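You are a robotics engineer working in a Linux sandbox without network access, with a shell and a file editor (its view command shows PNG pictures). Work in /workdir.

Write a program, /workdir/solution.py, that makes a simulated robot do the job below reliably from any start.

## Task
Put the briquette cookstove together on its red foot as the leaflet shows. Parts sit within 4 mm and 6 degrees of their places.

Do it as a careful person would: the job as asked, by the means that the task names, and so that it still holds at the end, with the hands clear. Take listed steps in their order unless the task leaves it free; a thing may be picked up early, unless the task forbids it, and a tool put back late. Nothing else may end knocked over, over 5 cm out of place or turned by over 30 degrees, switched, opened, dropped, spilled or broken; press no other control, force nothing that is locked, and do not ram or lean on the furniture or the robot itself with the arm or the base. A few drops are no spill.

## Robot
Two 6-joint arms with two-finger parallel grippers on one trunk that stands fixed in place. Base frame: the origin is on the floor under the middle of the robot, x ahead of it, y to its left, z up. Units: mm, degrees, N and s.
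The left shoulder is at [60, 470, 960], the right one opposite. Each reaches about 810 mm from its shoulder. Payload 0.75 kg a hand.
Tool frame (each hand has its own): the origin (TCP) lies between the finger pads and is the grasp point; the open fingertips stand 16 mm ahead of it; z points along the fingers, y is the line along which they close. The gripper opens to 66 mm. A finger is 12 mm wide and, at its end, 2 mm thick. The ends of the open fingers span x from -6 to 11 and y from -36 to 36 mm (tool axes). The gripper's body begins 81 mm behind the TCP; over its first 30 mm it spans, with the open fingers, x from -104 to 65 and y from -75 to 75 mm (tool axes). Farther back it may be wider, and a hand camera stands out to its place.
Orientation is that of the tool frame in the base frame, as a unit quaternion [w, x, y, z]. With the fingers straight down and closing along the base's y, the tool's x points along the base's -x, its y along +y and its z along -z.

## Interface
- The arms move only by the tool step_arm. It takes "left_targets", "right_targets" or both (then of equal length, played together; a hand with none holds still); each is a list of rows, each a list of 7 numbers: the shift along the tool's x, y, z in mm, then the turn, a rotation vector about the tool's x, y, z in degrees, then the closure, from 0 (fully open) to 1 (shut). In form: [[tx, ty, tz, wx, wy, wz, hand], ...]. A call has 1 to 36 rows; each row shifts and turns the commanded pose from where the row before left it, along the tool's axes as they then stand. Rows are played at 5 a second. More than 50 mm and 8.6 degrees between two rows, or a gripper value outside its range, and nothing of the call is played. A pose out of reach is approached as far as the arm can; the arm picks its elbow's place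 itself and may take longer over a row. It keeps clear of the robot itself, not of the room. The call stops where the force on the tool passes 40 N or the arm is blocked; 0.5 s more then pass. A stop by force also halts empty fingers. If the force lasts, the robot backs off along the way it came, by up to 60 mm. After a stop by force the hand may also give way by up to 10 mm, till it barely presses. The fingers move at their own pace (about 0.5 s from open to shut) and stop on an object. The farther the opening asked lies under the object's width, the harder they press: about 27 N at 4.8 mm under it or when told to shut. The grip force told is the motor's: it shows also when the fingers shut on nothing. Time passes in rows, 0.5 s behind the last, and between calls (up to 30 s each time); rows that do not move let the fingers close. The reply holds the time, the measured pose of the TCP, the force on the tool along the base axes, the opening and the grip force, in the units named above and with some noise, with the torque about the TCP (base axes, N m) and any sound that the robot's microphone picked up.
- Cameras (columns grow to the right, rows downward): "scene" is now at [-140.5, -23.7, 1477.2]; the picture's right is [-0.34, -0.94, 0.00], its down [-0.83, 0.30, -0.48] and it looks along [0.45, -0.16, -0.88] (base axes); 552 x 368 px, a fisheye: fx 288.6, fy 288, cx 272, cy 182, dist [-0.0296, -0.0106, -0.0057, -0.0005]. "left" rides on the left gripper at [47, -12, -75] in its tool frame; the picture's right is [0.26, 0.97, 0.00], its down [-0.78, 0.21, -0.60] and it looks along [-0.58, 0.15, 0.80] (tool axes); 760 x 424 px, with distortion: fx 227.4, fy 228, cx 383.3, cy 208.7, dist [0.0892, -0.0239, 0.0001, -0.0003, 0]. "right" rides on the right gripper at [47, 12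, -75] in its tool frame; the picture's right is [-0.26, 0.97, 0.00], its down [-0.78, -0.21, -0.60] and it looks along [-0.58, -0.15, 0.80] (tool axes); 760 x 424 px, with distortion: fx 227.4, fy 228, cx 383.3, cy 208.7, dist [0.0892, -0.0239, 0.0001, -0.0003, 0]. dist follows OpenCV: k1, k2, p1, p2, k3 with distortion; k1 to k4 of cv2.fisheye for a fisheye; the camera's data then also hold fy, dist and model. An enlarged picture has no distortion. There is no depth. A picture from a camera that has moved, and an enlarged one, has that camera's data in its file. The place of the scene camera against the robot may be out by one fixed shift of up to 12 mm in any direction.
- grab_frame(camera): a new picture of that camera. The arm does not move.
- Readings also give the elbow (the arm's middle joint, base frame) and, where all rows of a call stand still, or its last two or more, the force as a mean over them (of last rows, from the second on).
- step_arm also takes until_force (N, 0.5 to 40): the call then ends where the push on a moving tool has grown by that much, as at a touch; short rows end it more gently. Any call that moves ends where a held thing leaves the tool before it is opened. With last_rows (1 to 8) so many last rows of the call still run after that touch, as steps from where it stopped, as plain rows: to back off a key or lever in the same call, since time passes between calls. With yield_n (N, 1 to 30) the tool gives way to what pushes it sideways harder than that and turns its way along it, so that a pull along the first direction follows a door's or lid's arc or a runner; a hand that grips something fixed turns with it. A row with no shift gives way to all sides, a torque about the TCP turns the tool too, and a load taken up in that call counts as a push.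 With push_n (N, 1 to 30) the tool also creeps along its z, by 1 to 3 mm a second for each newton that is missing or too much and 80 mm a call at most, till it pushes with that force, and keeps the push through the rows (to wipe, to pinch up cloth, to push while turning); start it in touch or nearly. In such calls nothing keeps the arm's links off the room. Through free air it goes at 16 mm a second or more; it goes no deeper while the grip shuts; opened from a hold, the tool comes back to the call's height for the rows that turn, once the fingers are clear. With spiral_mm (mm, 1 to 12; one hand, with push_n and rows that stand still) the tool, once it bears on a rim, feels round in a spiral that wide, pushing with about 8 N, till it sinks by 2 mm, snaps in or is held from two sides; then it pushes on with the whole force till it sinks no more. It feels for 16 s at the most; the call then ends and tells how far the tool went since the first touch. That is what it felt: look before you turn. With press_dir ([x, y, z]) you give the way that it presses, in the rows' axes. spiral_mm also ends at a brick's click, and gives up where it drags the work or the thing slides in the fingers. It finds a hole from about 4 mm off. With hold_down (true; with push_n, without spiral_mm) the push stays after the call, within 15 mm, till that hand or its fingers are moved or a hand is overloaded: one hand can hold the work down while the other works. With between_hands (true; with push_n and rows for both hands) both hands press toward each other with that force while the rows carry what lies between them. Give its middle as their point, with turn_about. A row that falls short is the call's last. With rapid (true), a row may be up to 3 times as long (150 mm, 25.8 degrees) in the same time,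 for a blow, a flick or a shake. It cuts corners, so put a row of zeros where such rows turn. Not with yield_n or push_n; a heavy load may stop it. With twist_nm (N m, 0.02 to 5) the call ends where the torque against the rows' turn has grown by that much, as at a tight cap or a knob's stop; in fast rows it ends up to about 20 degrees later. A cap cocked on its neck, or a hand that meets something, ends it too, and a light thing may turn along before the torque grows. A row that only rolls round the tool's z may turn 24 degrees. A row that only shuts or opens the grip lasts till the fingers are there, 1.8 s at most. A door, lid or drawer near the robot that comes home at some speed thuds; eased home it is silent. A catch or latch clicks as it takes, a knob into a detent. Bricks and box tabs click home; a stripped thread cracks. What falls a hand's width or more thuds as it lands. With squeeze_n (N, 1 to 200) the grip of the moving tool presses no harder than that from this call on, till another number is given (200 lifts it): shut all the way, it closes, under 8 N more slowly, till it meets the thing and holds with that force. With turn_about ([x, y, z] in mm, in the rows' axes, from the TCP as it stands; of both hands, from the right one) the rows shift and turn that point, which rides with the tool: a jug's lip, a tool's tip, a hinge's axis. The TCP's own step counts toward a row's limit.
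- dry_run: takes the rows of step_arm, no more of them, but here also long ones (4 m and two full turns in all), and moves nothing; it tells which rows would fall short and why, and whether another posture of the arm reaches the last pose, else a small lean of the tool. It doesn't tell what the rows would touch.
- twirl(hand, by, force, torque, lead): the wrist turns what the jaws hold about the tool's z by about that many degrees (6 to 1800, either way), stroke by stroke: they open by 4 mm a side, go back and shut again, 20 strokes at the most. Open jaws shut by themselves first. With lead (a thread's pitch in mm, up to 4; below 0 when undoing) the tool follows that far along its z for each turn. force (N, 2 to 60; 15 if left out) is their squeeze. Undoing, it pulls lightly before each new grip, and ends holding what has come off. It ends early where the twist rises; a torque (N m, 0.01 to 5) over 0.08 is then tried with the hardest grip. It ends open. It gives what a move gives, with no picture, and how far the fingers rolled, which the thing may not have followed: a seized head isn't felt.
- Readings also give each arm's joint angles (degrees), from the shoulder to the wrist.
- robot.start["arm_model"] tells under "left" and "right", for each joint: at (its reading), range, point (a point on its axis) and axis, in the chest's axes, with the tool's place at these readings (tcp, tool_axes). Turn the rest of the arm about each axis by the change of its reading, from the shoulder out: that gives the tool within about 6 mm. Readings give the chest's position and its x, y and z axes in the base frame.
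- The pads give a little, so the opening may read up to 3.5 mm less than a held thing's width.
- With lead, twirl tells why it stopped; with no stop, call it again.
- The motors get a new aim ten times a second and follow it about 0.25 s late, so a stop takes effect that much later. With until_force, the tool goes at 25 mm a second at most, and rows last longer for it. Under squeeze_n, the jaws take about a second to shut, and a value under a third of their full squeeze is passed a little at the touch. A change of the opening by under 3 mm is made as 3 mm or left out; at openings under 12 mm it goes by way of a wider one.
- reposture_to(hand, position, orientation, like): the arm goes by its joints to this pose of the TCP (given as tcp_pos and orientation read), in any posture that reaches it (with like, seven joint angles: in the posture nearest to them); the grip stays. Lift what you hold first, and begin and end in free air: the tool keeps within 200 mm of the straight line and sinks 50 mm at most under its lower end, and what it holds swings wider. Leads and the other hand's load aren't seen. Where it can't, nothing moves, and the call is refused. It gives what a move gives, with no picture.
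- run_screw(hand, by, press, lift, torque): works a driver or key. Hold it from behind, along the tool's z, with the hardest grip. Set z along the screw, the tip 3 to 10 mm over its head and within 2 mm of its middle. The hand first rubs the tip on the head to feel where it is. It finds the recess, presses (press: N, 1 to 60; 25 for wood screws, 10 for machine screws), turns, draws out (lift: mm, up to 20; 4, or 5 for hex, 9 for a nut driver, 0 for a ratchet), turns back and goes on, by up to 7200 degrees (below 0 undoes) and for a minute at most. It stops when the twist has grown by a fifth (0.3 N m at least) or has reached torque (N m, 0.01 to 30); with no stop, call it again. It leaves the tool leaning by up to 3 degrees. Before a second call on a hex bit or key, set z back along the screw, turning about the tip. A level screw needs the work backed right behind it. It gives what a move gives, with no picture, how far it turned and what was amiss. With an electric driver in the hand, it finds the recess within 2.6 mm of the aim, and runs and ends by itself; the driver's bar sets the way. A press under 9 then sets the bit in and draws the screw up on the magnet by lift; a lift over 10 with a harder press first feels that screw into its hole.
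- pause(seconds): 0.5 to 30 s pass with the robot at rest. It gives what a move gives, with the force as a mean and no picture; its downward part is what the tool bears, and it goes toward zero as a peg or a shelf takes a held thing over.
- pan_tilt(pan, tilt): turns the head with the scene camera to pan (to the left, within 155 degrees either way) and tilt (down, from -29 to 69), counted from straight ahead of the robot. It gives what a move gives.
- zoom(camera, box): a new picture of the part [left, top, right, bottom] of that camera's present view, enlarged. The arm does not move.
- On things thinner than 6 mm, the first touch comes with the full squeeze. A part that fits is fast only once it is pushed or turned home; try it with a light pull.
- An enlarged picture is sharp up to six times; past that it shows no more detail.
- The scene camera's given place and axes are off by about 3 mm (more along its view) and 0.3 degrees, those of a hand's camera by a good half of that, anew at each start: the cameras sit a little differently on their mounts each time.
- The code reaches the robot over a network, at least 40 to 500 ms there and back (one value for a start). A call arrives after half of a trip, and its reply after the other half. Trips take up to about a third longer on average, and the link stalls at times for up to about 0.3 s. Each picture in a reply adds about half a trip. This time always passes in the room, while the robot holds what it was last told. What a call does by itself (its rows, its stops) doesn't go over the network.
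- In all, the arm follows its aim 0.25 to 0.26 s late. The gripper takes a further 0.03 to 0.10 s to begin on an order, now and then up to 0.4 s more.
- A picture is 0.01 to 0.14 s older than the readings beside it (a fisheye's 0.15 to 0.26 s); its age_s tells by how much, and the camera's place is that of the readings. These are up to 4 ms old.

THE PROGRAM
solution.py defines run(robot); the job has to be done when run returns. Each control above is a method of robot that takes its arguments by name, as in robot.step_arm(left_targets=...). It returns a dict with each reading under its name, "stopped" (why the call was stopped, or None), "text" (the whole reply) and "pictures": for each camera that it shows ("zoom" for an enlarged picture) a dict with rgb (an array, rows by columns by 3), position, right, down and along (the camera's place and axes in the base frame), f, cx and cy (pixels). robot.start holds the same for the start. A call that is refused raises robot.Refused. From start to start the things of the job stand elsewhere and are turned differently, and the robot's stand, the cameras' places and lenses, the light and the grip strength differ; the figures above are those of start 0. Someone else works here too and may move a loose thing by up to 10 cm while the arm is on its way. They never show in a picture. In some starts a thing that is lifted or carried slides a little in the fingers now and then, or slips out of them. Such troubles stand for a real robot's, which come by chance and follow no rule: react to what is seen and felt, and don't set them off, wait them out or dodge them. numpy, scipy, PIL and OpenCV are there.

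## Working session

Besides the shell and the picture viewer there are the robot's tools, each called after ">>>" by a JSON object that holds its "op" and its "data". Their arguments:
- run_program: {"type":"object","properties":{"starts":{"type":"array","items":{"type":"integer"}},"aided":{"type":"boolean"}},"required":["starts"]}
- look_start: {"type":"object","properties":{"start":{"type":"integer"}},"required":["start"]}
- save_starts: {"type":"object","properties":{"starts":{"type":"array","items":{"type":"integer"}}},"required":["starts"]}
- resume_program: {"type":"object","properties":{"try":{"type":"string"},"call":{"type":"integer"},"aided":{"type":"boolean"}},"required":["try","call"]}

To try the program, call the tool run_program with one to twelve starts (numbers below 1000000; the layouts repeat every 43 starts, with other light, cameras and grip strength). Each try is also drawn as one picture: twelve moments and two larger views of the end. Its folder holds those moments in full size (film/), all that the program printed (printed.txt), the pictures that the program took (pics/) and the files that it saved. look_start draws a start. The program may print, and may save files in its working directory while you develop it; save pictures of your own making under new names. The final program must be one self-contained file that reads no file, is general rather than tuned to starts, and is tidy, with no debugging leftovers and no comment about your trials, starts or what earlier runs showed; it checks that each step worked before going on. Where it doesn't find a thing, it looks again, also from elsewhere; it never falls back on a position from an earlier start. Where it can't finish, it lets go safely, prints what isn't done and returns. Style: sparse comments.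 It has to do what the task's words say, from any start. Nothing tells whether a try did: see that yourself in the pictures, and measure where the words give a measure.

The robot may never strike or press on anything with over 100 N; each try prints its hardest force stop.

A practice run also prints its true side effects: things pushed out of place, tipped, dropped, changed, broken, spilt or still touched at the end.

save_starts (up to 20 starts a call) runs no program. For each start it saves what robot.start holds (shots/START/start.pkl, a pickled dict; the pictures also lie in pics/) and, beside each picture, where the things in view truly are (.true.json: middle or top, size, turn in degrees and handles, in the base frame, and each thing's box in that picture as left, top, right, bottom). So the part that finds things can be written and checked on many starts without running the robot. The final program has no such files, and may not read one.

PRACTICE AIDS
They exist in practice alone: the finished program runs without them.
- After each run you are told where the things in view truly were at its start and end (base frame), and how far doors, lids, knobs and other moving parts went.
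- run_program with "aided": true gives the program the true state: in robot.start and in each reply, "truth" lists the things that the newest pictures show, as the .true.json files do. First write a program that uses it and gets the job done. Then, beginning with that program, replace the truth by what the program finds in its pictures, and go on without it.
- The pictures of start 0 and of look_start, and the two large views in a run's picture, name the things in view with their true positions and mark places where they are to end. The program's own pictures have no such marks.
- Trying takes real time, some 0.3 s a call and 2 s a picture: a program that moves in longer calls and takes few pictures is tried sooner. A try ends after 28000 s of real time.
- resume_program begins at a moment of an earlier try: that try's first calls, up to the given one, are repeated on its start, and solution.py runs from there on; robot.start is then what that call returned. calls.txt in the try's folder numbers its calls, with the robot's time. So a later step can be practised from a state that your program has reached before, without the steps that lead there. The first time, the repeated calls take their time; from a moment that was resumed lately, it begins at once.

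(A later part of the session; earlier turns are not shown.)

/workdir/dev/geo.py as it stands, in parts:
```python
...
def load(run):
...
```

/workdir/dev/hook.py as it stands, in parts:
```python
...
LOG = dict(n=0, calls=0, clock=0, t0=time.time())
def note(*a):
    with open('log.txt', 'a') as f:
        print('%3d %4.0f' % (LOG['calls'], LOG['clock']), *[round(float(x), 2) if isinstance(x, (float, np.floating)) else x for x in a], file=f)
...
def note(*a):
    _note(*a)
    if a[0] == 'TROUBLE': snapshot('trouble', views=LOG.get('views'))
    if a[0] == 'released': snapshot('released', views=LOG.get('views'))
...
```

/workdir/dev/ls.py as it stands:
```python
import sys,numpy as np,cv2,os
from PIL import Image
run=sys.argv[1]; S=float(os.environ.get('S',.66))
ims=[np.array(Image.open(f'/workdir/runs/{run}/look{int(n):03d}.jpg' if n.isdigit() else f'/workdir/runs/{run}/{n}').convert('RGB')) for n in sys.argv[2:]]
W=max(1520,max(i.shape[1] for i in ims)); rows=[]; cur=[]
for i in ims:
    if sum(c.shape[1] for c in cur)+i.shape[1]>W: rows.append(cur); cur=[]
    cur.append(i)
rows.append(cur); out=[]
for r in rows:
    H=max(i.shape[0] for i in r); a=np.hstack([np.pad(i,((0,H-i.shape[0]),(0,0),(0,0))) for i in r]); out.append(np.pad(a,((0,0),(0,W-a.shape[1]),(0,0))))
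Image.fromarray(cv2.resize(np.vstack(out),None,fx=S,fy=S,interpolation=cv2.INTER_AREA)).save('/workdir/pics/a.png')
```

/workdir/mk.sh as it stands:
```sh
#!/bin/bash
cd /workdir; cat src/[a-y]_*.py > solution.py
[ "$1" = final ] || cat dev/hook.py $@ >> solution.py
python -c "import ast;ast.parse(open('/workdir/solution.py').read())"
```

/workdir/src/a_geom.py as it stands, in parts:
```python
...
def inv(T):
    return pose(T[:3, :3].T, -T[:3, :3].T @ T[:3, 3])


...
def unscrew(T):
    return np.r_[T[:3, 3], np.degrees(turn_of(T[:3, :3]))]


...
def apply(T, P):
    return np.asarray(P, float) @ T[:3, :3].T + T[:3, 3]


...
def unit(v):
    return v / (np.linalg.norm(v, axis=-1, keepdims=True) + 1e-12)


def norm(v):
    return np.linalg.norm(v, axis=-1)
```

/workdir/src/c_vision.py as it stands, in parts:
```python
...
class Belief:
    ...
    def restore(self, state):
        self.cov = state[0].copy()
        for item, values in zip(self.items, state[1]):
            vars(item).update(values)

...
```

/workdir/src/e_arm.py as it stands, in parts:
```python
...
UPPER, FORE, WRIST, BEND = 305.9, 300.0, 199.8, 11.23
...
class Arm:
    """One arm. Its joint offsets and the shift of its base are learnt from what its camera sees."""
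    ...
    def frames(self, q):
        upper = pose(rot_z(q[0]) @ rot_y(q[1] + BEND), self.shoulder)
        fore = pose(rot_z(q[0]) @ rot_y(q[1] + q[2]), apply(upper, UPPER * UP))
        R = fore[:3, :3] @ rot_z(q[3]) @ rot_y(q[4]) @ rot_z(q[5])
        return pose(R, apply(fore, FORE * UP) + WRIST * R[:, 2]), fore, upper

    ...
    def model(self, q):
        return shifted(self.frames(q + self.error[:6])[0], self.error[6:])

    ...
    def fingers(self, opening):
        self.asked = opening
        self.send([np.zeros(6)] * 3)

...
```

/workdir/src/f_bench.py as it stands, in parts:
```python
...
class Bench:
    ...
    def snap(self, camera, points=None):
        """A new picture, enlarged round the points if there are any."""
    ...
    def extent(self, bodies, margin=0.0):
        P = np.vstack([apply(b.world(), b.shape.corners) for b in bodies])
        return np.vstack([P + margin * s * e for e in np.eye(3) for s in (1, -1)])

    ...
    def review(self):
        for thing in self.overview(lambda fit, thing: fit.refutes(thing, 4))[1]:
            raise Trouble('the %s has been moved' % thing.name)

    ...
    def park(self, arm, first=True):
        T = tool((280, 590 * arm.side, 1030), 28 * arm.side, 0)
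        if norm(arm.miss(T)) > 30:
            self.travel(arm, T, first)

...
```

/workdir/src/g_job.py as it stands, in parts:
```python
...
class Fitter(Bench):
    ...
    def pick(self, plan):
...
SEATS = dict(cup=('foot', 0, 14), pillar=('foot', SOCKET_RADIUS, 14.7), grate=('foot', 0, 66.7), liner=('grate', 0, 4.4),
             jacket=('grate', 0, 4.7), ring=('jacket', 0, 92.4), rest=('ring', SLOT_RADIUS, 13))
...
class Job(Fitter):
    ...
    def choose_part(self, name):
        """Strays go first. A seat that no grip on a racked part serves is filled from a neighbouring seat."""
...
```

View /workdir/pics/a.png

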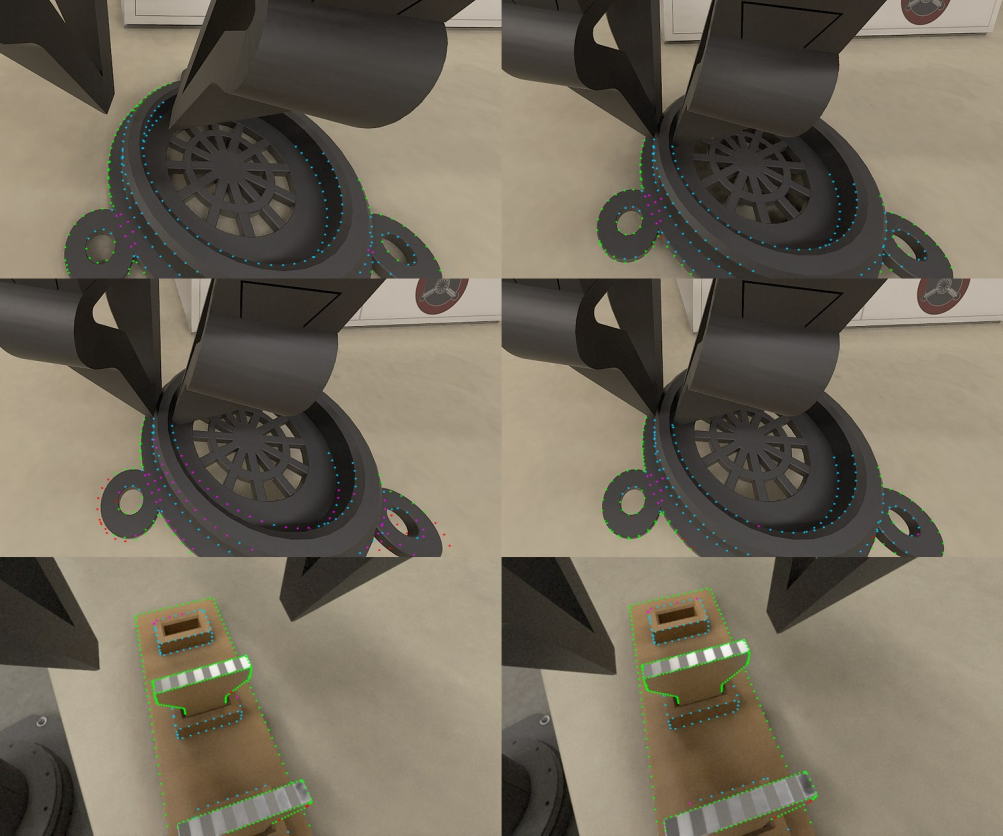

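```bash
cd /workdir && cat > dev/pl3.py <<'EOF'
exec(open('/workdir/dev/load.py').read())
run, a, b = sys.argv[1], int(sys.argv[2]), int(sys.argv[3])
job = restore(sorted(glob.glob('/workdir/runs/%s/snap*' % run))[-1])['job']
np.set_printoptions(precision=1)
for name, call, q0, h0, lag, goal, h, q, _, force in pickle.load(open('/workdir/runs/%s/plays.pkl' % run, 'rb')):
    if a <= call <= b:
        arm = job.left if name == 'left' else job.right
        p0, pg, p = (arm.model(x)[:3, 3] for x in (q0, goal, q))
        print(name[0], call, 'from', p0, 'want', pg - p0, 'got', p - p0, 'lag', lag, 'qerr', q - goal, 'F', force, 'q', q.round())
EOF
python dev/pl3.py 019_start17 663 690; echo; python dev/pl3.py 019_start17 906 912; echo;  python dev/pl3.py 019_start3 262 269; echo;  python dev/pl3.py 019_start13 274 281
```

```text
l 663 from [366.7 -20.9 852.9] want [298.9 225.7 -45.4] got [296.8 222.8 -41.5] lag [ 0.  -1.1  0.3 -0.4  0.   0.3] qerr [-0.1 -0.5  0.1 -0.7  0.4  0.3] F [ 3.1 -2.1  3.5] q [-24.  59.  44.   0.  60.  -8.]
l 665 from [663.2 201.6 811.3] want [  2.6   2.1 -16. ] got [  1.7   1.6 -17.3] lag [ 0.1 -0.8  0.2  0.1 -0.3  0.1] qerr [ 0.1 -0.1  0.5 -0.7 -0.4  0.2] F [-13.8   4.9   2.7] q [-24.  61.  43.   0.  59.  -8.]
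l 666 from [664.9 203.2 794.1] want [ 1.   0.6 -6.3] got [ 2.3  0.  -4.9] lag [ 0.1 -0.7 -0.1  0.6  0.  -0. ] qerr [-0.   0.1 -0.3  0.1 -0.  -0.2] F [-8.8  4.9  2.9] q [-24.  61.  43.   1.  58.  -9.]
l 667 from [667.1 203.2 789.1] want [-1.3  0.5 -4.5] got [-1.4  0.5 -4.4] lag [ 0.1 -0.7  0.1  0.5  0.   0.1] qerr [-0.   0.  -0.1  0.   0.2  0.1] F [ 2.6 -2.   3. ] q [-24.  62.  43.   1.  58.  -8.]
l 669 from [665.6 203.5 785. ] want [  0.2   0.4 -12. ] got [ 1.8 -0.3 -8.6] lag [ 0.1 -0.7  0.2  0.5 -0.1  0. ] qerr [-0.1 -0.3  0.1  0.3 -0.4 -0.2] F [ 0.8 -1.7  3.4] q [-24.  63.  43.   1.  56.  -9.]
l 670 from [667.4 203.2 776.3] want [-1.6  0.8 -8. ] got [ -2.4   0.6 -10.7] lag [ 0.1 -0.5  0.1  0.2  0.2  0.1] qerr [-0.   0.5 -0.5 -0.1  0.4 -0. ] F [-16.4   7.2   3.4] q [-24.  64.  43.   1.  57.  -9.]
l 672 from [665.4 204.2 765.6] want [-0.  0. 42.] got [-9.1  4.9  2.6] lag [ 0.2 -0.8  0.4  0.3 -0.1  0.1] qerr [ 0.1  3.7 -0.2 -0.   0.1  0.1] F [ 23.2  -9.6 -13.7] q [-24.  64.  42.   1.  61.  -8.]
l 674 from [654.5 209.9 768.6] want [0. 0. 0.] got [ 0.5  0.2 -1.1] lag [ 0.1 -0.8  0.2  0.1 -0.3  0.1] qerr [ 0.  -0.   0.3  0.1 -0.5  0.1] F [12.3 -6.2 -2.1] q [-24.  63.  43.   1.  61.  -8.]
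l 675 from [655.  210.1 767.5] want [-0.  0. 42.] got [-8.5  4.4  6.5] lag [ 0.1 -0.8  0.2  0.1 -0.3  0.1] qerr [ 0.   3.   0.5  0.  -0.5 -0.1] F [ 19.2  -9.6 -14.5] q [-24.  63.  42.   1.  65.  -8.]
l 676 from [646.6 214.5 774. ] want [ 8.5 -4.4 35.5] got [-0.2  0.2  2.9] lag [ 0.1 -1.8 -0.1  0.   0.1  0.2] qerr [ 0.1  2.8  0.3 -0.  -0.   0. ] F [ 24.9 -10.9 -15.7] q [-24.  62.  42.   1.  65.  -8.]
l 678 from [648.2 213.8 781.4] want [0. 0. 0.] got [ 0.2  0.2 -1.9] lag [ 0.1 -0.8  0.2  0.1 -0.3  0.1] qerr [ 0.   0.1  0.2  0.  -0.4  0.1] F [ 2.1 -0.5 -3.7] q [-24.  62.  42.   1.  65.  -8.]
l 681 from [640.4 242.9 768. ] want [0. 0. 0.] got [ 1.2 -0.4  0.3] lag [ 0.1 -0.8  0.2  0.1 -0.3  0.1] qerr [ 0.  -0.  -0.  -0.  -0.3  0.1] F [-3.4  2.1 -2.8] q [-22.  61.  46.   1.  65.  -7.]
l 682 from [641.6 242.5 768.3] want [-0.  0. 42.] got [-1.4  0.9 29.9] lag [ 0.1 -0.8  0.2  0.1 -0.3  0.1] qerr [-0.   0.8  0.7  0.2 -1.1 -0.2] F [ 2.4 -0.2 -9.3] q [-22.  58.  46.   1.  69.  -7.]
l 683 from [640.2 243.4 798.3] want [ 1.4 -0.9 12.1] got [ 0.8 -0.5  9. ] lag [ 0.1 -1.4 -0.2 -0.1  0.5  0.2] qerr [ 0.   0.1  0.3 -0.  -0.3  0.4] F [ 8.  -2.9 -9. ] q [-22.  58.  45.   0.  70.  -7.]
l 686 from [641.  242.5 807.7] want [-360.4  346.6  222. ] got [-362.7  346.2  222.4] lag [ 0.1 -1.5 -0.4 -0.   0.8 -0.1] qerr [ 1.7 -1.6  1.2 -1.8 -1.2  2. ] F [ 6.9  3.  -2.3] q [ 34. -24. 120.  -3.  83.   4.]
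r 687 from [ 359.7 -260.3  832.7] want [ -78.5 -330.7  196.2] got [ -80.4 -331.4  196.3] lag [ 0.4 -0.5  0.2 -0.8 -0.3  0.7] qerr [-0.9 -0.5  0.3  0.6 -0.2 -0.5] F [ 0.4  1.2 -4.7] q [-32. -24. 120.   4.  82.  -6.]

r 907 from [ 394.5 -299.8  818. ] want [ -1.1  -0.1 -12. ] got [-0.4  1.5 -9.8] lag [ 0.1 -0.5  0.3 -0.7 -0.3  0.2] qerr [ 0.1 -0.2 -0.4  0.1  0.5 -0.3] F [1.5 0.5 3.8] q [ 24.  16. 123.  16.  34. -61.]
r 908 from [ 394.2 -298.2  808.2] want [-0.7 -1.6 -8.6] got [-0.9 -1.5 -8.4] lag [ 0.1 -0.4  0.6 -0.7 -0.7  0.4] qerr [-0.  -0.  -0.   0.1  0.1 -0.1] F [1.1 0.6 4.4] q [ 24.  17. 124.  16.  32. -61.]
r 909 from [ 393.3 -299.7  799.7] want [ 0.1 -0.1 -4.5] got [ 0.1  0.1 -4.5] lag [ 0.1 -0.4  0.6 -0.8 -0.7  0.5] qerr [ 0.  -0.   0.1  0.1 -0.1 -0. ] F [1.2 0.8 2.6] q [ 24.  18. 124.  16.  31. -61.]
r 912 from [ 395.1 -299.9  830.2] want [0. 0. 0.] got [-0.7 -0.8 -1. ] lag [ 0.4 -0.5  0.5 -0.7 -0.4  0.7] qerr [ 0.2 -0.   0.3 -0.8 -0.3  0.6] F [ 6.1  1.2 -0.7] q [ 24.  12. 123.  14.  36. -58.]

l 262 from [381.6 484.1 827.4] want [  0.    0.6 -12. ] got [ -0.    1.2 -10.5] lag [ 0.2 -0.9  0.3  0.7  0.1 -0.3] qerr [ 0.2 -0.3  0.1 -0.1  0.1  0.4] F [ 1.7 -0.7  4.1] q [  4.  11. 128.  -6.  43.   1.]
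l 263 from [381.6 485.3 817. ] want [  0.   -0.6 -12. ] got [ -1.4  -0.7 -13.6] lag [ 0.  -0.7  0.2  0.8  0.1 -0.6] qerr [ 0.1  0.4 -0.1 -0.3  0.4  0.4] F [-2.6  0.4  4.3] q [  4.  13. 129.  -6.  41.   1.]
l 264 from [380.3 484.6 803.4] want [ 1.3  0.1 -8.2] got [ 2.9 -0.5 -7.8] lag [-0.  -1.   0.3  1.  -0.2 -0.9] qerr [-0.2  0.  -0.2  0.3 -0.1 -0.3] F [2.5 0.2 4. ] q [  4.  14. 129.  -5.  39.   0.]
l 265 from [383.1 484.1 795.6] want [-1.6  0.6 -4.6] got [-2.   0.5 -5.6] lag [ 0.1 -1.   0.4  0.8 -0.2 -0.7] qerr [ 0.1  0.1  0.2 -0.4 -0.3  0.3] F [1.9 0.4 3.9] q [  4.  15. 129.  -6.  38.   1.]
l 267 from [380.9 485.  789.7] want [ 0.  0. 42.] got [-0.8  2.2 42.7] lag [ 0.  -1.   0.3  1.1  0.1 -0.9] qerr [ 0.3 -0.4  0.4  0.2 -0.3 -0.2] F [-0.9 -0.8 -7.3] q [  4.   8. 128.  -6.  45.   1.]
l 269 from [380.2 487.3 832.5] want [  38.4 -437.8   15.1] got [  38.3 -433.4    9.6] lag [-0.2 -0.8  0.1  1.   0.3 -0.8] qerr [-0.1  0.6 -0.1  1.2  0.7 -0.9] F [-6.9  8.2  2.3] q [-49.  46.  60.  -4.  76.   4.]

l 274 from [362.5 379.3 816.9] want [  0.5  -0.7 -12. ] got [  0.5  -0.5 -12.2] lag [-0.1 -0.2  0.1  0.5 -0.4 -0.6] qerr [ 0.1 -0.1  0.2 -0.  -0.3 -0. ] F [1.6 0.7 4.5] q [-19.  12. 129.   1.  36. -17.]
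l 275 from [363.  378.8 804.7] want [-0.  -0.1 -8.4] got [-0.3 -0.6 -8.7] lag [-0.1 -0.1 -0.   0.6 -0.2 -0.6] qerr [-0.1 -0.1  0.2 -0.  -0.3 -0.2] F [ 0.5 -0.4  4.4] q [-19.  14. 130.   1.  34. -18.]
l 276 from [362.7 378.2 796. ] want [ 0.3  0.5 -4. ] got [-1.2  0.9 -4.6] lag [-0.1 -0.1 -0.2  0.6 -0.  -0.5] qerr [-0.1  0.1  0.1  0.1  0.1 -0.2] F [-4.8  0.5  3.9] q [-19.  15. 130.   1.  34. -18.]
l 277 from [361.5 379.1 791.4] want [ 1.5 -0.4  0.5] got [ 2.7 -1.   0.7] lag [-0.  -0.1 -0.2  0.5 -0.1 -0.3] qerr [-0.   0.1 -0.3  0.   0.2 -0.2] F [-5.8  1.7  1.5] q [-19.  15. 129.   1.  34. -18.]
l 279 from [364.9 378.2 791.8] want [ 0. -0. 42.] got [ 1.6  0.2 44.5] lag [ 0.  -0.2 -0.   0.5 -0.2 -0.2] qerr [ 0.  -0.4 -0.   0.3 -0.1 -0.2] F [-0.4 -0.9 -6.2] q [-19.   8. 127.   1.  42. -18.]
```

```bash
cd /workdir && cat > dev/lifts.py <<'EOF'
exec(open('/workdir/dev/load.py').read())
rows = []
for run in sorted(glob.glob('/workdir/runs/01[69]_start*')):
    if not os.path.exists(run + '/plays.pkl') or not glob.glob(run + '/snap*'): continue
    job = restore(sorted(glob.glob(run + '/snap*'))[-1])['job']
    plays = {p[1]: p for p in pickle.load(open(run + '/plays.pkl', 'rb'))}
    for l in open(run + '/log.txt'):
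        w = l.split()
        if len(w) > 4 and w[2] == 'plan': part, tilt = w[4], w[-1]
        if len(w) > 4 and w[2] == 'tow': part = None
        if len(w) > 3 and w[2] == 'at' and part and int(w[0]) + 2 in plays:
            name, call, q0, h0, lag, goal, h, q, _, force = plays[int(w[0]) + 2]
            arm = job.left if name == 'left' else job.right
            p0, p = (arm.frames(x)[0][:3, 3] for x in (q0, q))
            wrist = p0 - WRIST * arm.frames(q0)[0][:3, 2]; d = (p0 - arm.shoulder) * (1, 1, 0)
            rows.append((part, norm((wrist - arm.shoulder)[:2]), norm(d), os.path.basename(run), tilt, (p - p0)[2], (p - p0) @ unit(d), (q - goal - lag + 1.2)[1], force @ unit(d), force[2]))
for part in SEATS:
    r = sorted([x for x in rows if x[0] == part], key=lambda x: -x[1])
    for x in r[:7 if part not in ('pillar', 'rest', 'cup') else 2] + r[-1:]: print('%-7s wrist %.0f tcp %.0f %s t%s rise %.1f out %.1f servo %.1f Fr %.0f Fz %.0f' % x)
EOF
python dev/lifts.py
```

```text
cup     wrist 581 tcp 641 019_start4 t18.0 rise 41.5 out 1.1 servo 2.6 Fr 8 Fz -5
cup     wrist 576 tcp 694 019_start10 t36.0 rise 34.1 out -1.6 servo 2.4 Fr 13 Fz -6
cup     wrist 336 tcp 334 019_start9 t0.0 rise 44.9 out 1.9 servo 1.1 Fr 0 Fz -7
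pillar  wrist 567 tcp 661 019_start8 t27.0 rise 37.4 out -1.5 servo 2.1 Fr 4 Fz -6
pillar  wrist 561 tcp 621 019_start9 t18.0 rise 36.5 out -0.5 servo 2.9 Fr 5 Fz -4
pillar  wrist 294 tcp 299 019_start19 t0.0 rise 43.4 out -0.2 servo 1.4 Fr -1 Fz -6
grate   wrist 583 tcp 641 019_start17 t18.0 rise 2.7 out -10.4 servo 5.7 Fr 25 Fz -14
grate   wrist 574 tcp 613 016_start5 t18.0 rise 26.0 out -4.2 servo 3.7 Fr -0 Fz -9
grate   wrist 573 tcp 632 019_start4 t27.0 rise 30.0 out -3.7 servo 3.1 Fr 1 Fz -8
grate   wrist 573 tcp 628 016_start14 t18.0 rise 30.0 out -3.4 servo 3.0 Fr -1 Fz -9
grate   wrist 571 tcp 603 016_start6 t9.0 rise 30.3 out -4.3 servo 2.9 Fr -2 Fz -9
grate   wrist 569 tcp 569 019_start12 t0.0 rise 32.9 out -3.2 servo 2.8 Fr 3 Fz -9
grate   wrist 568 tcp 587 019_start2 t9.0 rise 32.9 out -4.2 servo 2.9 Fr 4 Fz -9
grate   wrist 511 tcp 538 019_start1 t9.0 rise 32.7 out -5.1 servo 2.6 Fr 4 Fz -8
liner   wrist 572 tcp 594 019_start4 t9.0 rise 34.5 out -2.4 servo 2.4 Fr -1 Fz -8
liner   wrist 569 tcp 629 019_start19 t18.0 rise 32.0 out -2.5 servo 3.5 Fr -0 Fz -7
liner   wrist 558 tcp 614 016_start7 t18.0 rise 32.9 out -2.9 servo 2.9 Fr -1 Fz -7
liner   wrist 556 tcp 580 016_start0 t9.0 rise 33.4 out -3.3 servo 2.7 Fr -1 Fz -7
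liner   wrist 528 tcp 528 019_start12 t0.0 rise 36.8 out 0.5 servo 2.5 Fr -2 Fz -7
liner   wrist 519 tcp 576 016_start5 t18.0 rise 31.0 out -3.4 servo 3.1 Fr 0 Fz -6
liner   wrist 518 tcp 580 019_start10 t18.0 rise 35.7 out -1.6 servo 2.6 Fr -0 Fz -7
liner   wrist 351 tcp 375 019_start2 t9.0 rise 42.8 out -2.3 servo 1.5 Fr -1 Fz -7
jacket  wrist 568 tcp 565 019_start18 t0.0 rise 32.4 out -1.8 servo 3.2 Fr -0 Fz -7
jacket  wrist 567 tcp 606 016_start16 t18.0 rise 33.6 out -2.3 servo 2.5 Fr 0 Fz -7
jacket  wrist 564 tcp 585 019_start4 t9.0 rise 33.5 out -2.8 servo 2.9 Fr -1 Fz -7
jacket  wrist 564 tcp 573 019_start12 t9.0 rise 36.6 out -2.2 servo 2.4 Fr -2 Fz -7
jacket  wrist 554 tcp 582 016_start6 t9.0 rise 33.3 out -2.1 servo 3.2 Fr 1 Fz -7
jacket  wrist 554 tcp 613 016_start15 t18.0 rise 32.1 out -2.0 servo 2.5 Fr -1 Fz -7
jacket  wrist 553 tcp 543 016_start14 t0.0 rise 35.2 out -2.4 servo 2.3 Fr -2 Fz -7
jacket  wrist 384 tcp 389 019_start17 t0.0 rise 41.7 out -0.7 servo 2.2 Fr 0 Fz -8
ring    wrist 561 tcp 532 019_start12 t27.0 rise 36.2 out -2.5 servo 2.6 Fr 3 Fz -8
ring    wrist 560 tcp 600 019_start2 t18.0 rise 29.4 out -3.7 servo 3.5 Fr -0 Fz -9
ring    wrist 548 tcp 670 016_start16 t45.0 rise 29.0 out -3.2 servo 3.0 Fr 14 Fz -10
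ring    wrist 547 tcp 609 019_start17 t18.0 rise 29.8 out -3.9 servo 3.1 Fr 2 Fz -8
ring    wrist 534 tcp 615 016_start15 t27.0 rise 28.9 out -4.4 servo 3.1 Fr 5 Fz -9
ring    wrist 514 tcp 594 019_start18 t27.0 rise 29.0 out -4.8 servo 3.2 Fr 3 Fz -9
ring    wrist 512 tcp 593 016_start5 t27.0 rise 32.5 out -3.4 servo 2.5 Fr 2 Fz -9
ring    wrist 322 tcp 340 016_start6 t18.0 rise 41.9 out -1.6 servo 2.4 Fr 1 Fz -10
rest    wrist 527 tcp 553 019_start12 t27.0 rise 38.9 out -0.1 servo 2.1 Fr -9 Fz -6
rest    wrist 496 tcp 550 016_start7 t18.0 rise 38.6 out -1.9 servo 1.4 Fr -0 Fz -6
rest    wrist 240 tcp 294 019_start1 t27.0 rise 44.0 out 1.6 servo 1.2 Fr -0 Fz -7
```

```bash
cd /workdir && ls runs/019_start3/snap*; sed -n '250,268p' runs/019_start3/calls.txt | tr '\n' ';'; cat > dev/t2.py <<'EOF'

def _run(robot):
    job = restore('/workdir/runs/019_start3/snap0252_released.pkl', robot)['job']; LOG['job'] = job
    for p in job.stock['pillar']:
        if p.parent is job.foot and p not in job.seated: job.seated[p] = p.T
    arm = job.left
    lift = Arm.lift
    def slow(self, h):
        if not self.held: return lift(self, h)
        send = Arm.send
        def one(s, rows):
            for i, r in enumerate(rows):
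                send(s, [r])
                v = job.snap(s.camera, job.extent([s.held], 35)); Image.fromarray(v.pic['rgb'][::-1, ::-1]).save('row%d.png' % i)
                note('row', r, unscrew(inv(H0) @ s.hand.T), s.force, s.opening)
        H0 = self.hand.T.copy(); note('opening', self.opening)
        Arm.send = one
        try: lift(self, h)
        finally: Arm.send = send
    Arm.lift = slow
    job.review(); job.pick(job.choose_part('pillar'))
EOF
./mk.sh dev/t2.py
```

```text
runs/019_start3/snap0149_released.pkl
runs/019_start3/snap0204_released.pkl
runs/019_start3/snap0252_released.pkl
runs/019_start3/snap0295_trouble.pkl
250 303.9 s step_arm;251 304.0 s zoom;252 304.3 s zoom;253 305.4 s zoom;254 305.7 s zoom;255 306.0 s zoom;256 311.9 s step_arm;257 312.1 s zoom;258 313.7 s step_arm;259 315.0 s step_arm;260 315.2 s zoom;261 316.8 s step_arm;262 318.1 s step_arm;263 319.4 s step_arm;264 320.9 s step_arm;265 322.0 s step_arm;266 323.5 s step_arm;267 325.6 s step_arm;268 325.9 s zoom;
```

>>> {"op": "resume_program", "data": {"try": "019_start3", "call": 252}}

```text
start 3: the program ran to its end; ended at 333 s after 29 calls; force stops 0; side effects: cs leg0 is still touched; picture: runs/020_start3/film.png
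truly, at the start (base frame, mm): stove foot middle [545.0, 59.0, 756.0], turned -102.0 degrees; ash cup middle [289.0, 39.0, 751.0], turned 130.0 degrees; pillar middle [364.0, 476.0, 778.0], turned -86.0 degrees; pillar middle [367.0, 428.0, 778.0], turned -86.0 degrees; pillar middle [370.0, 380.0, 778.0], turned -86.0 degrees; grate middle [503.0, 291.0, 749.0], turned 74.0 degrees; clay liner middle [506.0, 435.0, 776.0], turned -57.0 degrees; stove jacket middle [472.0, -160.0, 790.0], turned 71.0 degrees; top ring middle [493.0, -437.0, 755.0], turned 171.0 degrees; pot rest middle [353.0, -127.0, 770.0], turned -88.0 degrees; pot rest middle [354.0, -175.0, 770.0], turned -88.0 degrees; pot rest middle [356.0, -222.0, 770.0], turned -88.0 degrees; pillar block middle [367.0, 428.0, 753.0], turned -86.0 degrees; slotted holder middle [354.0, -175.0, 751.0], turned -88.0 degrees
truly, at the end (base frame, mm): stove foot middle [409.0, -13.0, 756.0], turned -114.0 degrees; ash cup middle [410.0, -12.0, 765.0], turned 121.0 degrees; pillar middle [362.0, 477.0, 804.0], turned -87.0 degrees; pillar middle [360.0, -48.0, 786.0], turned 158.0 degrees; pillar middle [463.0, -37.0, 786.0], turned 172.0 degrees; grate middle [503.0, 291.0, 749.0], turned 74.0 degrees; clay liner middle [506.0, 435.0, 776.0], turned -57.0 degrees; stove jacket middle [472.0, -160.0, 790.0], turned 71.0 degrees; top ring middle [493.0, -437.0, 755.0], turned 171.0 degrees; pot rest middle [353.0, -127.0, 770.0], turned -88.0 degrees; pot rest middle [354.0, -175.0, 770.0], turned -88.0 degrees; pot rest middle [356.0, -222.0, 770.0], turned -88.0 degrees; pillar block middle [364.0, 430.0, 753.0], turned -87.0 degrees; slotted holder middle [354.0, -175.0, 751.0], turned -88.0 degrees
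```

```bash
cd /workdir && head -14 runs/020_start3/log.txt | cut -c1-170; python dev/ls.py 020_start3 row0.png row1.png row2.png row3.png row4.png row5.png
```

```text
  3    0 plan left pillar 0.02 width 12 low 30 tilt 0.0
  5  311    look001 pillar [6.0] |l 0.87/63 d1.0,0.3 all 0.95
  8  314    look002 pillar [2.0] |l 1.00/63 d0.4,0.1 all 0.99
 13  321 at grip [-0.9  0.2 -0.3]
 14  323 opening 10.6
 16  324 row [ -8.3  -2.  -21.1   0.3  -2.7   0.1] [ 0.7  0.1 -9.  -0.1 -0.1  0.1] [-0.6 -0.1 -7.2] 10.6
 18  325 row [ 0.4 -0.7 -6.9  0.1  0.   0.1] [  0.3   0.1 -15.9  -0.1  -0.4   0.1] [-0.1  0.2 -6.1] 11.2
 20  326 row [ 0.2 -0.7 -6.9  0.1  0.   0.1] [  1.   -0.2 -22.   -0.1  -0.2   0.1] [-1.1 -0.9 -7.1] 10.6
 22  328 row [ 0.4 -0.7 -6.9  0.1  0.   0.1] [  1.7  -0.2 -29.   -0.1  -0.4   0. ] [ 0.5  0.4 -6.2] 10.6
 24  329 row [ 0.2 -0.7 -6.9  0.1  0.   0.1] [  1.9  -0.7 -35.7  -0.1  -0.4  -0. ] [-0.4 -0.3 -8.4] 10.6
 26  330 row [ 0.4 -0.7 -6.9  0.1  0.   0.1] [  1.2  -0.5 -41.9  -0.1  -0.4   0.2] [-0.8 -0.4 -7.3] 10.6
 28  332 row [0. 0. 0. 0. 0. 0.] [  0.5  -0.6 -42.4  -0.1  -0.5   0.2] [ 0.4 -0.7 -6.4] 10.6
 29  332    look003 pillar [6.1] |l 0.89/35 d2.7,1.7 all 0.91
 29  332 held [-1.4 -0.6  1.4  0.   1.7 -0. ] 10.6
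```

View /workdir/pics/a.png

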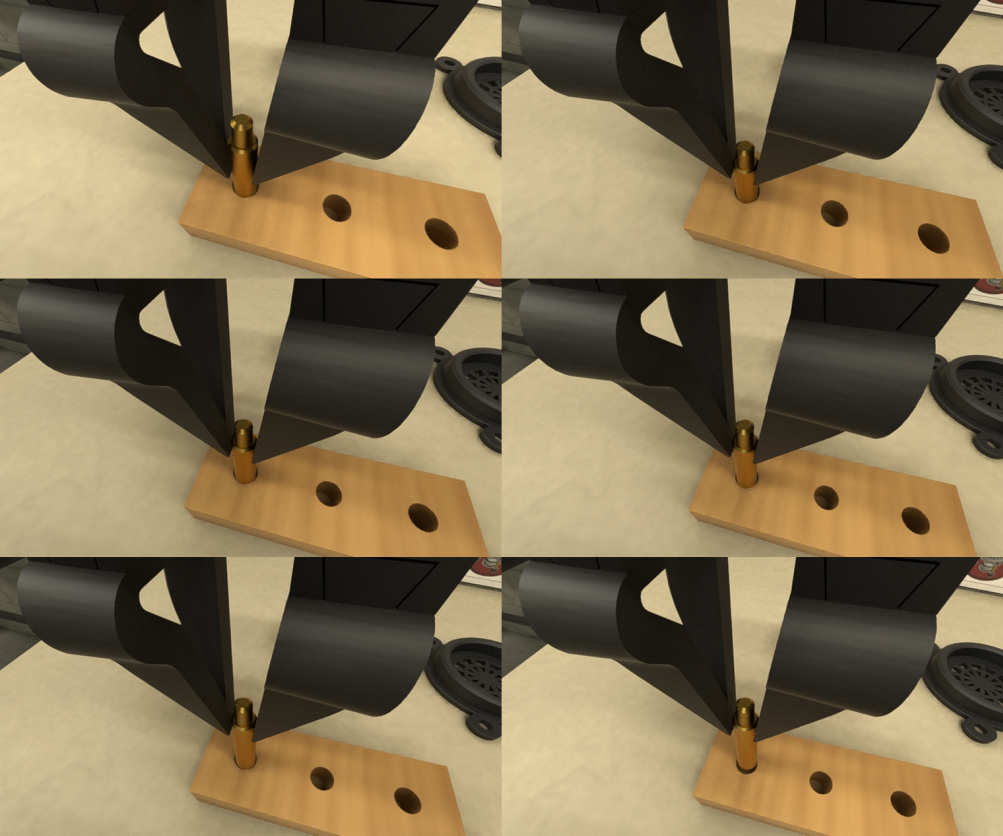

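```bash
cd /workdir && cat > dev/downs.py <<'EOF'
import glob, sys, re, os
want = sys.argv[1]
for run in sorted(sum((glob.glob('/workdir/runs/%s_start*' % r) for r in sys.argv[2:]), [])):
    part, seq, out = None, [], []
    for l in open(run + '/log.txt'):
        w = l.split()
        if len(w) < 3: continue
        if w[2] == 'plan': part, tilt = w[4], w[-1]
        if part != want: continue
        v = [float(x) for x in re.findall(r'-?\d+\.\d*', l.split(w[2], 1)[1])]
        if w[2] == 'down': seq.append('%.1f(%.0f)' % (v[2], v[5]) if v[5] > 7 else '%.1f' % v[2])
        if w[2] == 'wiggled': seq.append('W')
        if w[2] == 'align' and seq:
            if any('(' in s for s in seq[:-2]) or v[2] > 2: out.append('t%s %s => %s' % (tilt, ' '.join(seq), v))
            else: out.append(None)
            seq = []
    print(os.path.basename(run), len(out), 'tries'); [print('    ', o) for o in out if o]
EOF
python dev/downs.py pillar 016 019 | grep -v " 0 tries" | cut -c1-200; python dev/downs.py rest 019 | grep -v " 0 tries" | cut -c1-200
```

```text
016_start0 3 tries
     t0.0 20.6 15.5 12.4 9.0 7.2(9) 7.1(9) 6.9(13) 6.2(14) 5.9(12) 5.6(13) -1.0(12) => [-0.5, -0.7, -0.7]
016_start11 3 tries
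016_start14 4 tries
     t27.0 17.7 17.7 17.7 => [-0.8, -2.4, 18.3]
     t27.0 17.0 14.6 10.8 8.5 5.1 3.2 0.7 => [-0.4, -0.2, 2.2]
     t18.0 19.4 16.3 15.5(9) 15.4(9) 10.5 5.1 1.6 -0.3 => [-0.2, -0.2, -0.9]
016_start15 3 tries
016_start16 3 tries
     t36.0 17.1 14.5 13.4 11.6 10.6 7.3 6.8 5.9(8) 2.0 0.3(9) => [-0.2, -0.0, 0.2]
016_start5 3 tries
016_start6 3 tries
     t27.0 19.2 15.5 13.8 10.5 9.9 7.5 5.2 2.7 1.6 1.1(10) 1.1(9) 1.1(8) 1.2(9) => [-0.3, -0.1, -0.2]
016_start7 5 tries
     t18.0 19.5 15.8 11.6 10.7 8.1 6.2 6.0(7) 5.8(10) 5.4(9) 5.2(12) => [-0.2, -0.2, 7.2]
     t18.0 19.4 16.4 16.4 16.4(8) => [0.6, -0.5, 17.3]
     t18.0 18.0 16.3(7) 16.3 16.2(8) => [0.4, -0.2, 17.3]
     t0.0 17.7 13.2 11.6 9.6 9.3(13) 9.3(12) 9.0(13) 8.9(13) => [-0.3, 0.4, 10.2]
019_start1 3 tries
019_start10 3 tries
     t18.0 19.9 17.9 17.7(7) 11.1 7.2 3.6 -0.1 => [-0.2, 0.4, -0.1]
     t0.0 15.9 12.7 8.9 6.3 5.8(10) W -0.4(9) => [-0.5, 0.3, 0.9]
019_start12 4 tries
     t9.0 17.4(8) 17.3(8) W 17.1(8) => [-2.1, 1.3, 17.8]
019_start13 2 tries
     t18.0 20.5 17.6 16.5 16.4(8) 13.1 7.1 3.2 0.7 => [-0.2, 0.3, 2.6]
019_start17 4 tries
     t9.0 18.8 17.9(10) 17.9(8) W 17.4(14) => [0.7, -2.8, 18.2]
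     t0.0 17.5 17.0 13.1 10.8 6.6 4.7(9) 4.4(13) W -0.4(13) => [-0.3, -0.1, -0.9]
019_start18 3 tries
     t36.0 18.0 15.6 15.5 W 8.1 6.1 4.4(7) 1.1 0.9(8) 0.9(9) 0.8(13) => [0.4, -0.7, 0.7]
019_start19 3 tries
     t9.0 16.3 15.9 W 8.8 5.6(8) 4.7(15) 4.2(16) 3.2(12) 2.7(13) 0.6(12) => [-0.4, 0.3, 0.3]
     t0.0 18.8 16.1 16.0(10) 10.5 6.0 4.4(7) 4.3(9) W 0.2(14) => [-0.1, 0.3, 0.2]
019_start2 3 tries
019_start3 2 tries
019_start4 4 tries
     t0.0 17.8(10) 17.9(7) W 17.6(12) => [2.8, 0.0, 18.3]
     t0.0 19.0 17.9(12) 18.0 W 9.3 3.6 0.5 => [-0.0, -0.7, 0.1]
019_start8 3 tries
     t0.0 18.4(8) 18.3(11) W 15.8(12) 15.4(13) W 10.7(12) 10.7(13) 8.1(14) 7.9(12) 5.6(12) 3.4(15) 1.2(13) -2.7(14) => [1.4, 4.7, -2.8]
019_start9 3 tries
019_start1 3 tries
     t9.0 13.8 11.1 11.1(15) 2.9 0.0 => [-0.2, -0.4, 0.0]
019_start10 3 tries
     t27.0 11.7(10) 8.0 4.1 0.2(10) => [0.4, 0.4, 0.1]
     t18.0 14.4 14.5 11.3 11.1(10) W 1.4 0.1 => [0.1, 0.0, 0.1]
019_start12 5 tries
     t18.0 19.0 16.1 13.1(9) 13.1(14) W 13.2(10) => [0.6, -2.5, 13.2]
019_start17 1 tries
019_start18 3 tries
019_start19 3 tries
     t27.0 13.4 11.0 8.1 3.9 1.2(9) 1.1(13) 1.1 1.1 1.1(12) => [0.7, 0.1, 0.1]
019_start2 3 tries
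     t18.0 13.8 12.5 11.3(9) 11.1(8) W 0.4 => [-0.9, -0.0, 0.2]
019_start4 3 tries
019_start9 3 tries
```

```bash
cd /workdir && cat > dev/t3.py <<'EOF'

def _run(robot):
    job = Job(robot); out = []
    for arm in job.arms:
        job.park(arm)
    for opening in (66, 44, 24, 8):
        for arm in job.arms:
            arm.fingers(opening)
            P = apply(arm.hand.T, [(x, s * (opening / 2 + 8), z) for s in (1, -1) for x, z in ((0, 24), (20, -28), (-10, 16))])
            v = job.snap(arm.camera, P)
            out.append(dict(side=arm.side, opening=arm.opening, pic=v.pic, mount=arm.mount, zoom=True))
            if opening in (66, 24): out.append(dict(side=arm.side, opening=arm.opening, pic=job.snap(arm.camera).pic, mount=arm.mount, zoom=False))
    pickle.dump(out, open('fingers.pkl', 'wb'))
EOF
./mk.sh dev/t3.py; cat dev/fing.py
```

```text
import sys,pickle,numpy as np,cv2
sys.path.insert(0,'dev'); from base import project
from PIL import Image
o=pickle.load(open('runs/006_start4/log.pkl','rb'))
def cam(h,pic):
    s=1 if h=='right' else -1
    R=np.array([[-0.26*s,0.97,0],[-0.78,-0.21*s,-0.6],[-0.58,-0.15*s,0.8]]).T; u,_,v=np.linalg.svd(R); R=u@v
    return dict(pic,position=np.array([47,12*s,-75.]),right=R[:,0],down=R[:,1],along=R[:,2])
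G=np.stack(np.meshgrid(np.arange(-40,41.),np.arange(-6,45.),np.arange(-60,24.),indexing='ij'),-1); P=G.reshape(-1,3)
for h in ('left','right'):
  out=np.zeros(len(P))
  for g in (0,.15,.3,.45,.6,.75,.82,.9,.95,1):
    w,pic=o[h,g]; c=cam(h,pic); dark=cv2.GaussianBlur(pic['rgb'].mean(2),(0,0),.7)<95
    for s in (1,-1):
        Q=(P+[0,w/2,0])*[1,s,1]; uv=np.round(project(c,Q)).astype(int); d=Q-c['position']
        ok=(uv>=0).all(1)&(uv<[760,424]).all(1)&(d@c['along']>0.5*np.linalg.norm(d,axis=1))
        out[ok]+=~dark[uv[ok,1],uv[ok,0]]
  V=P[out<=1]
  for z in (20,18,16,14,12,8,0,-10,-20,-30,-40,-50):
    S=V[V[:,2]==z]
    if len(S): print(h,z,'x',S[:,0].min(),S[:,0].max(),[ (x,int(S[S[:,0]==x][:,1].min()),int(S[S[:,0]==x][:,1].max())) for x in (-20,-10,0,5,10,15,20,30) if (S[:,0]==x).any()])
```

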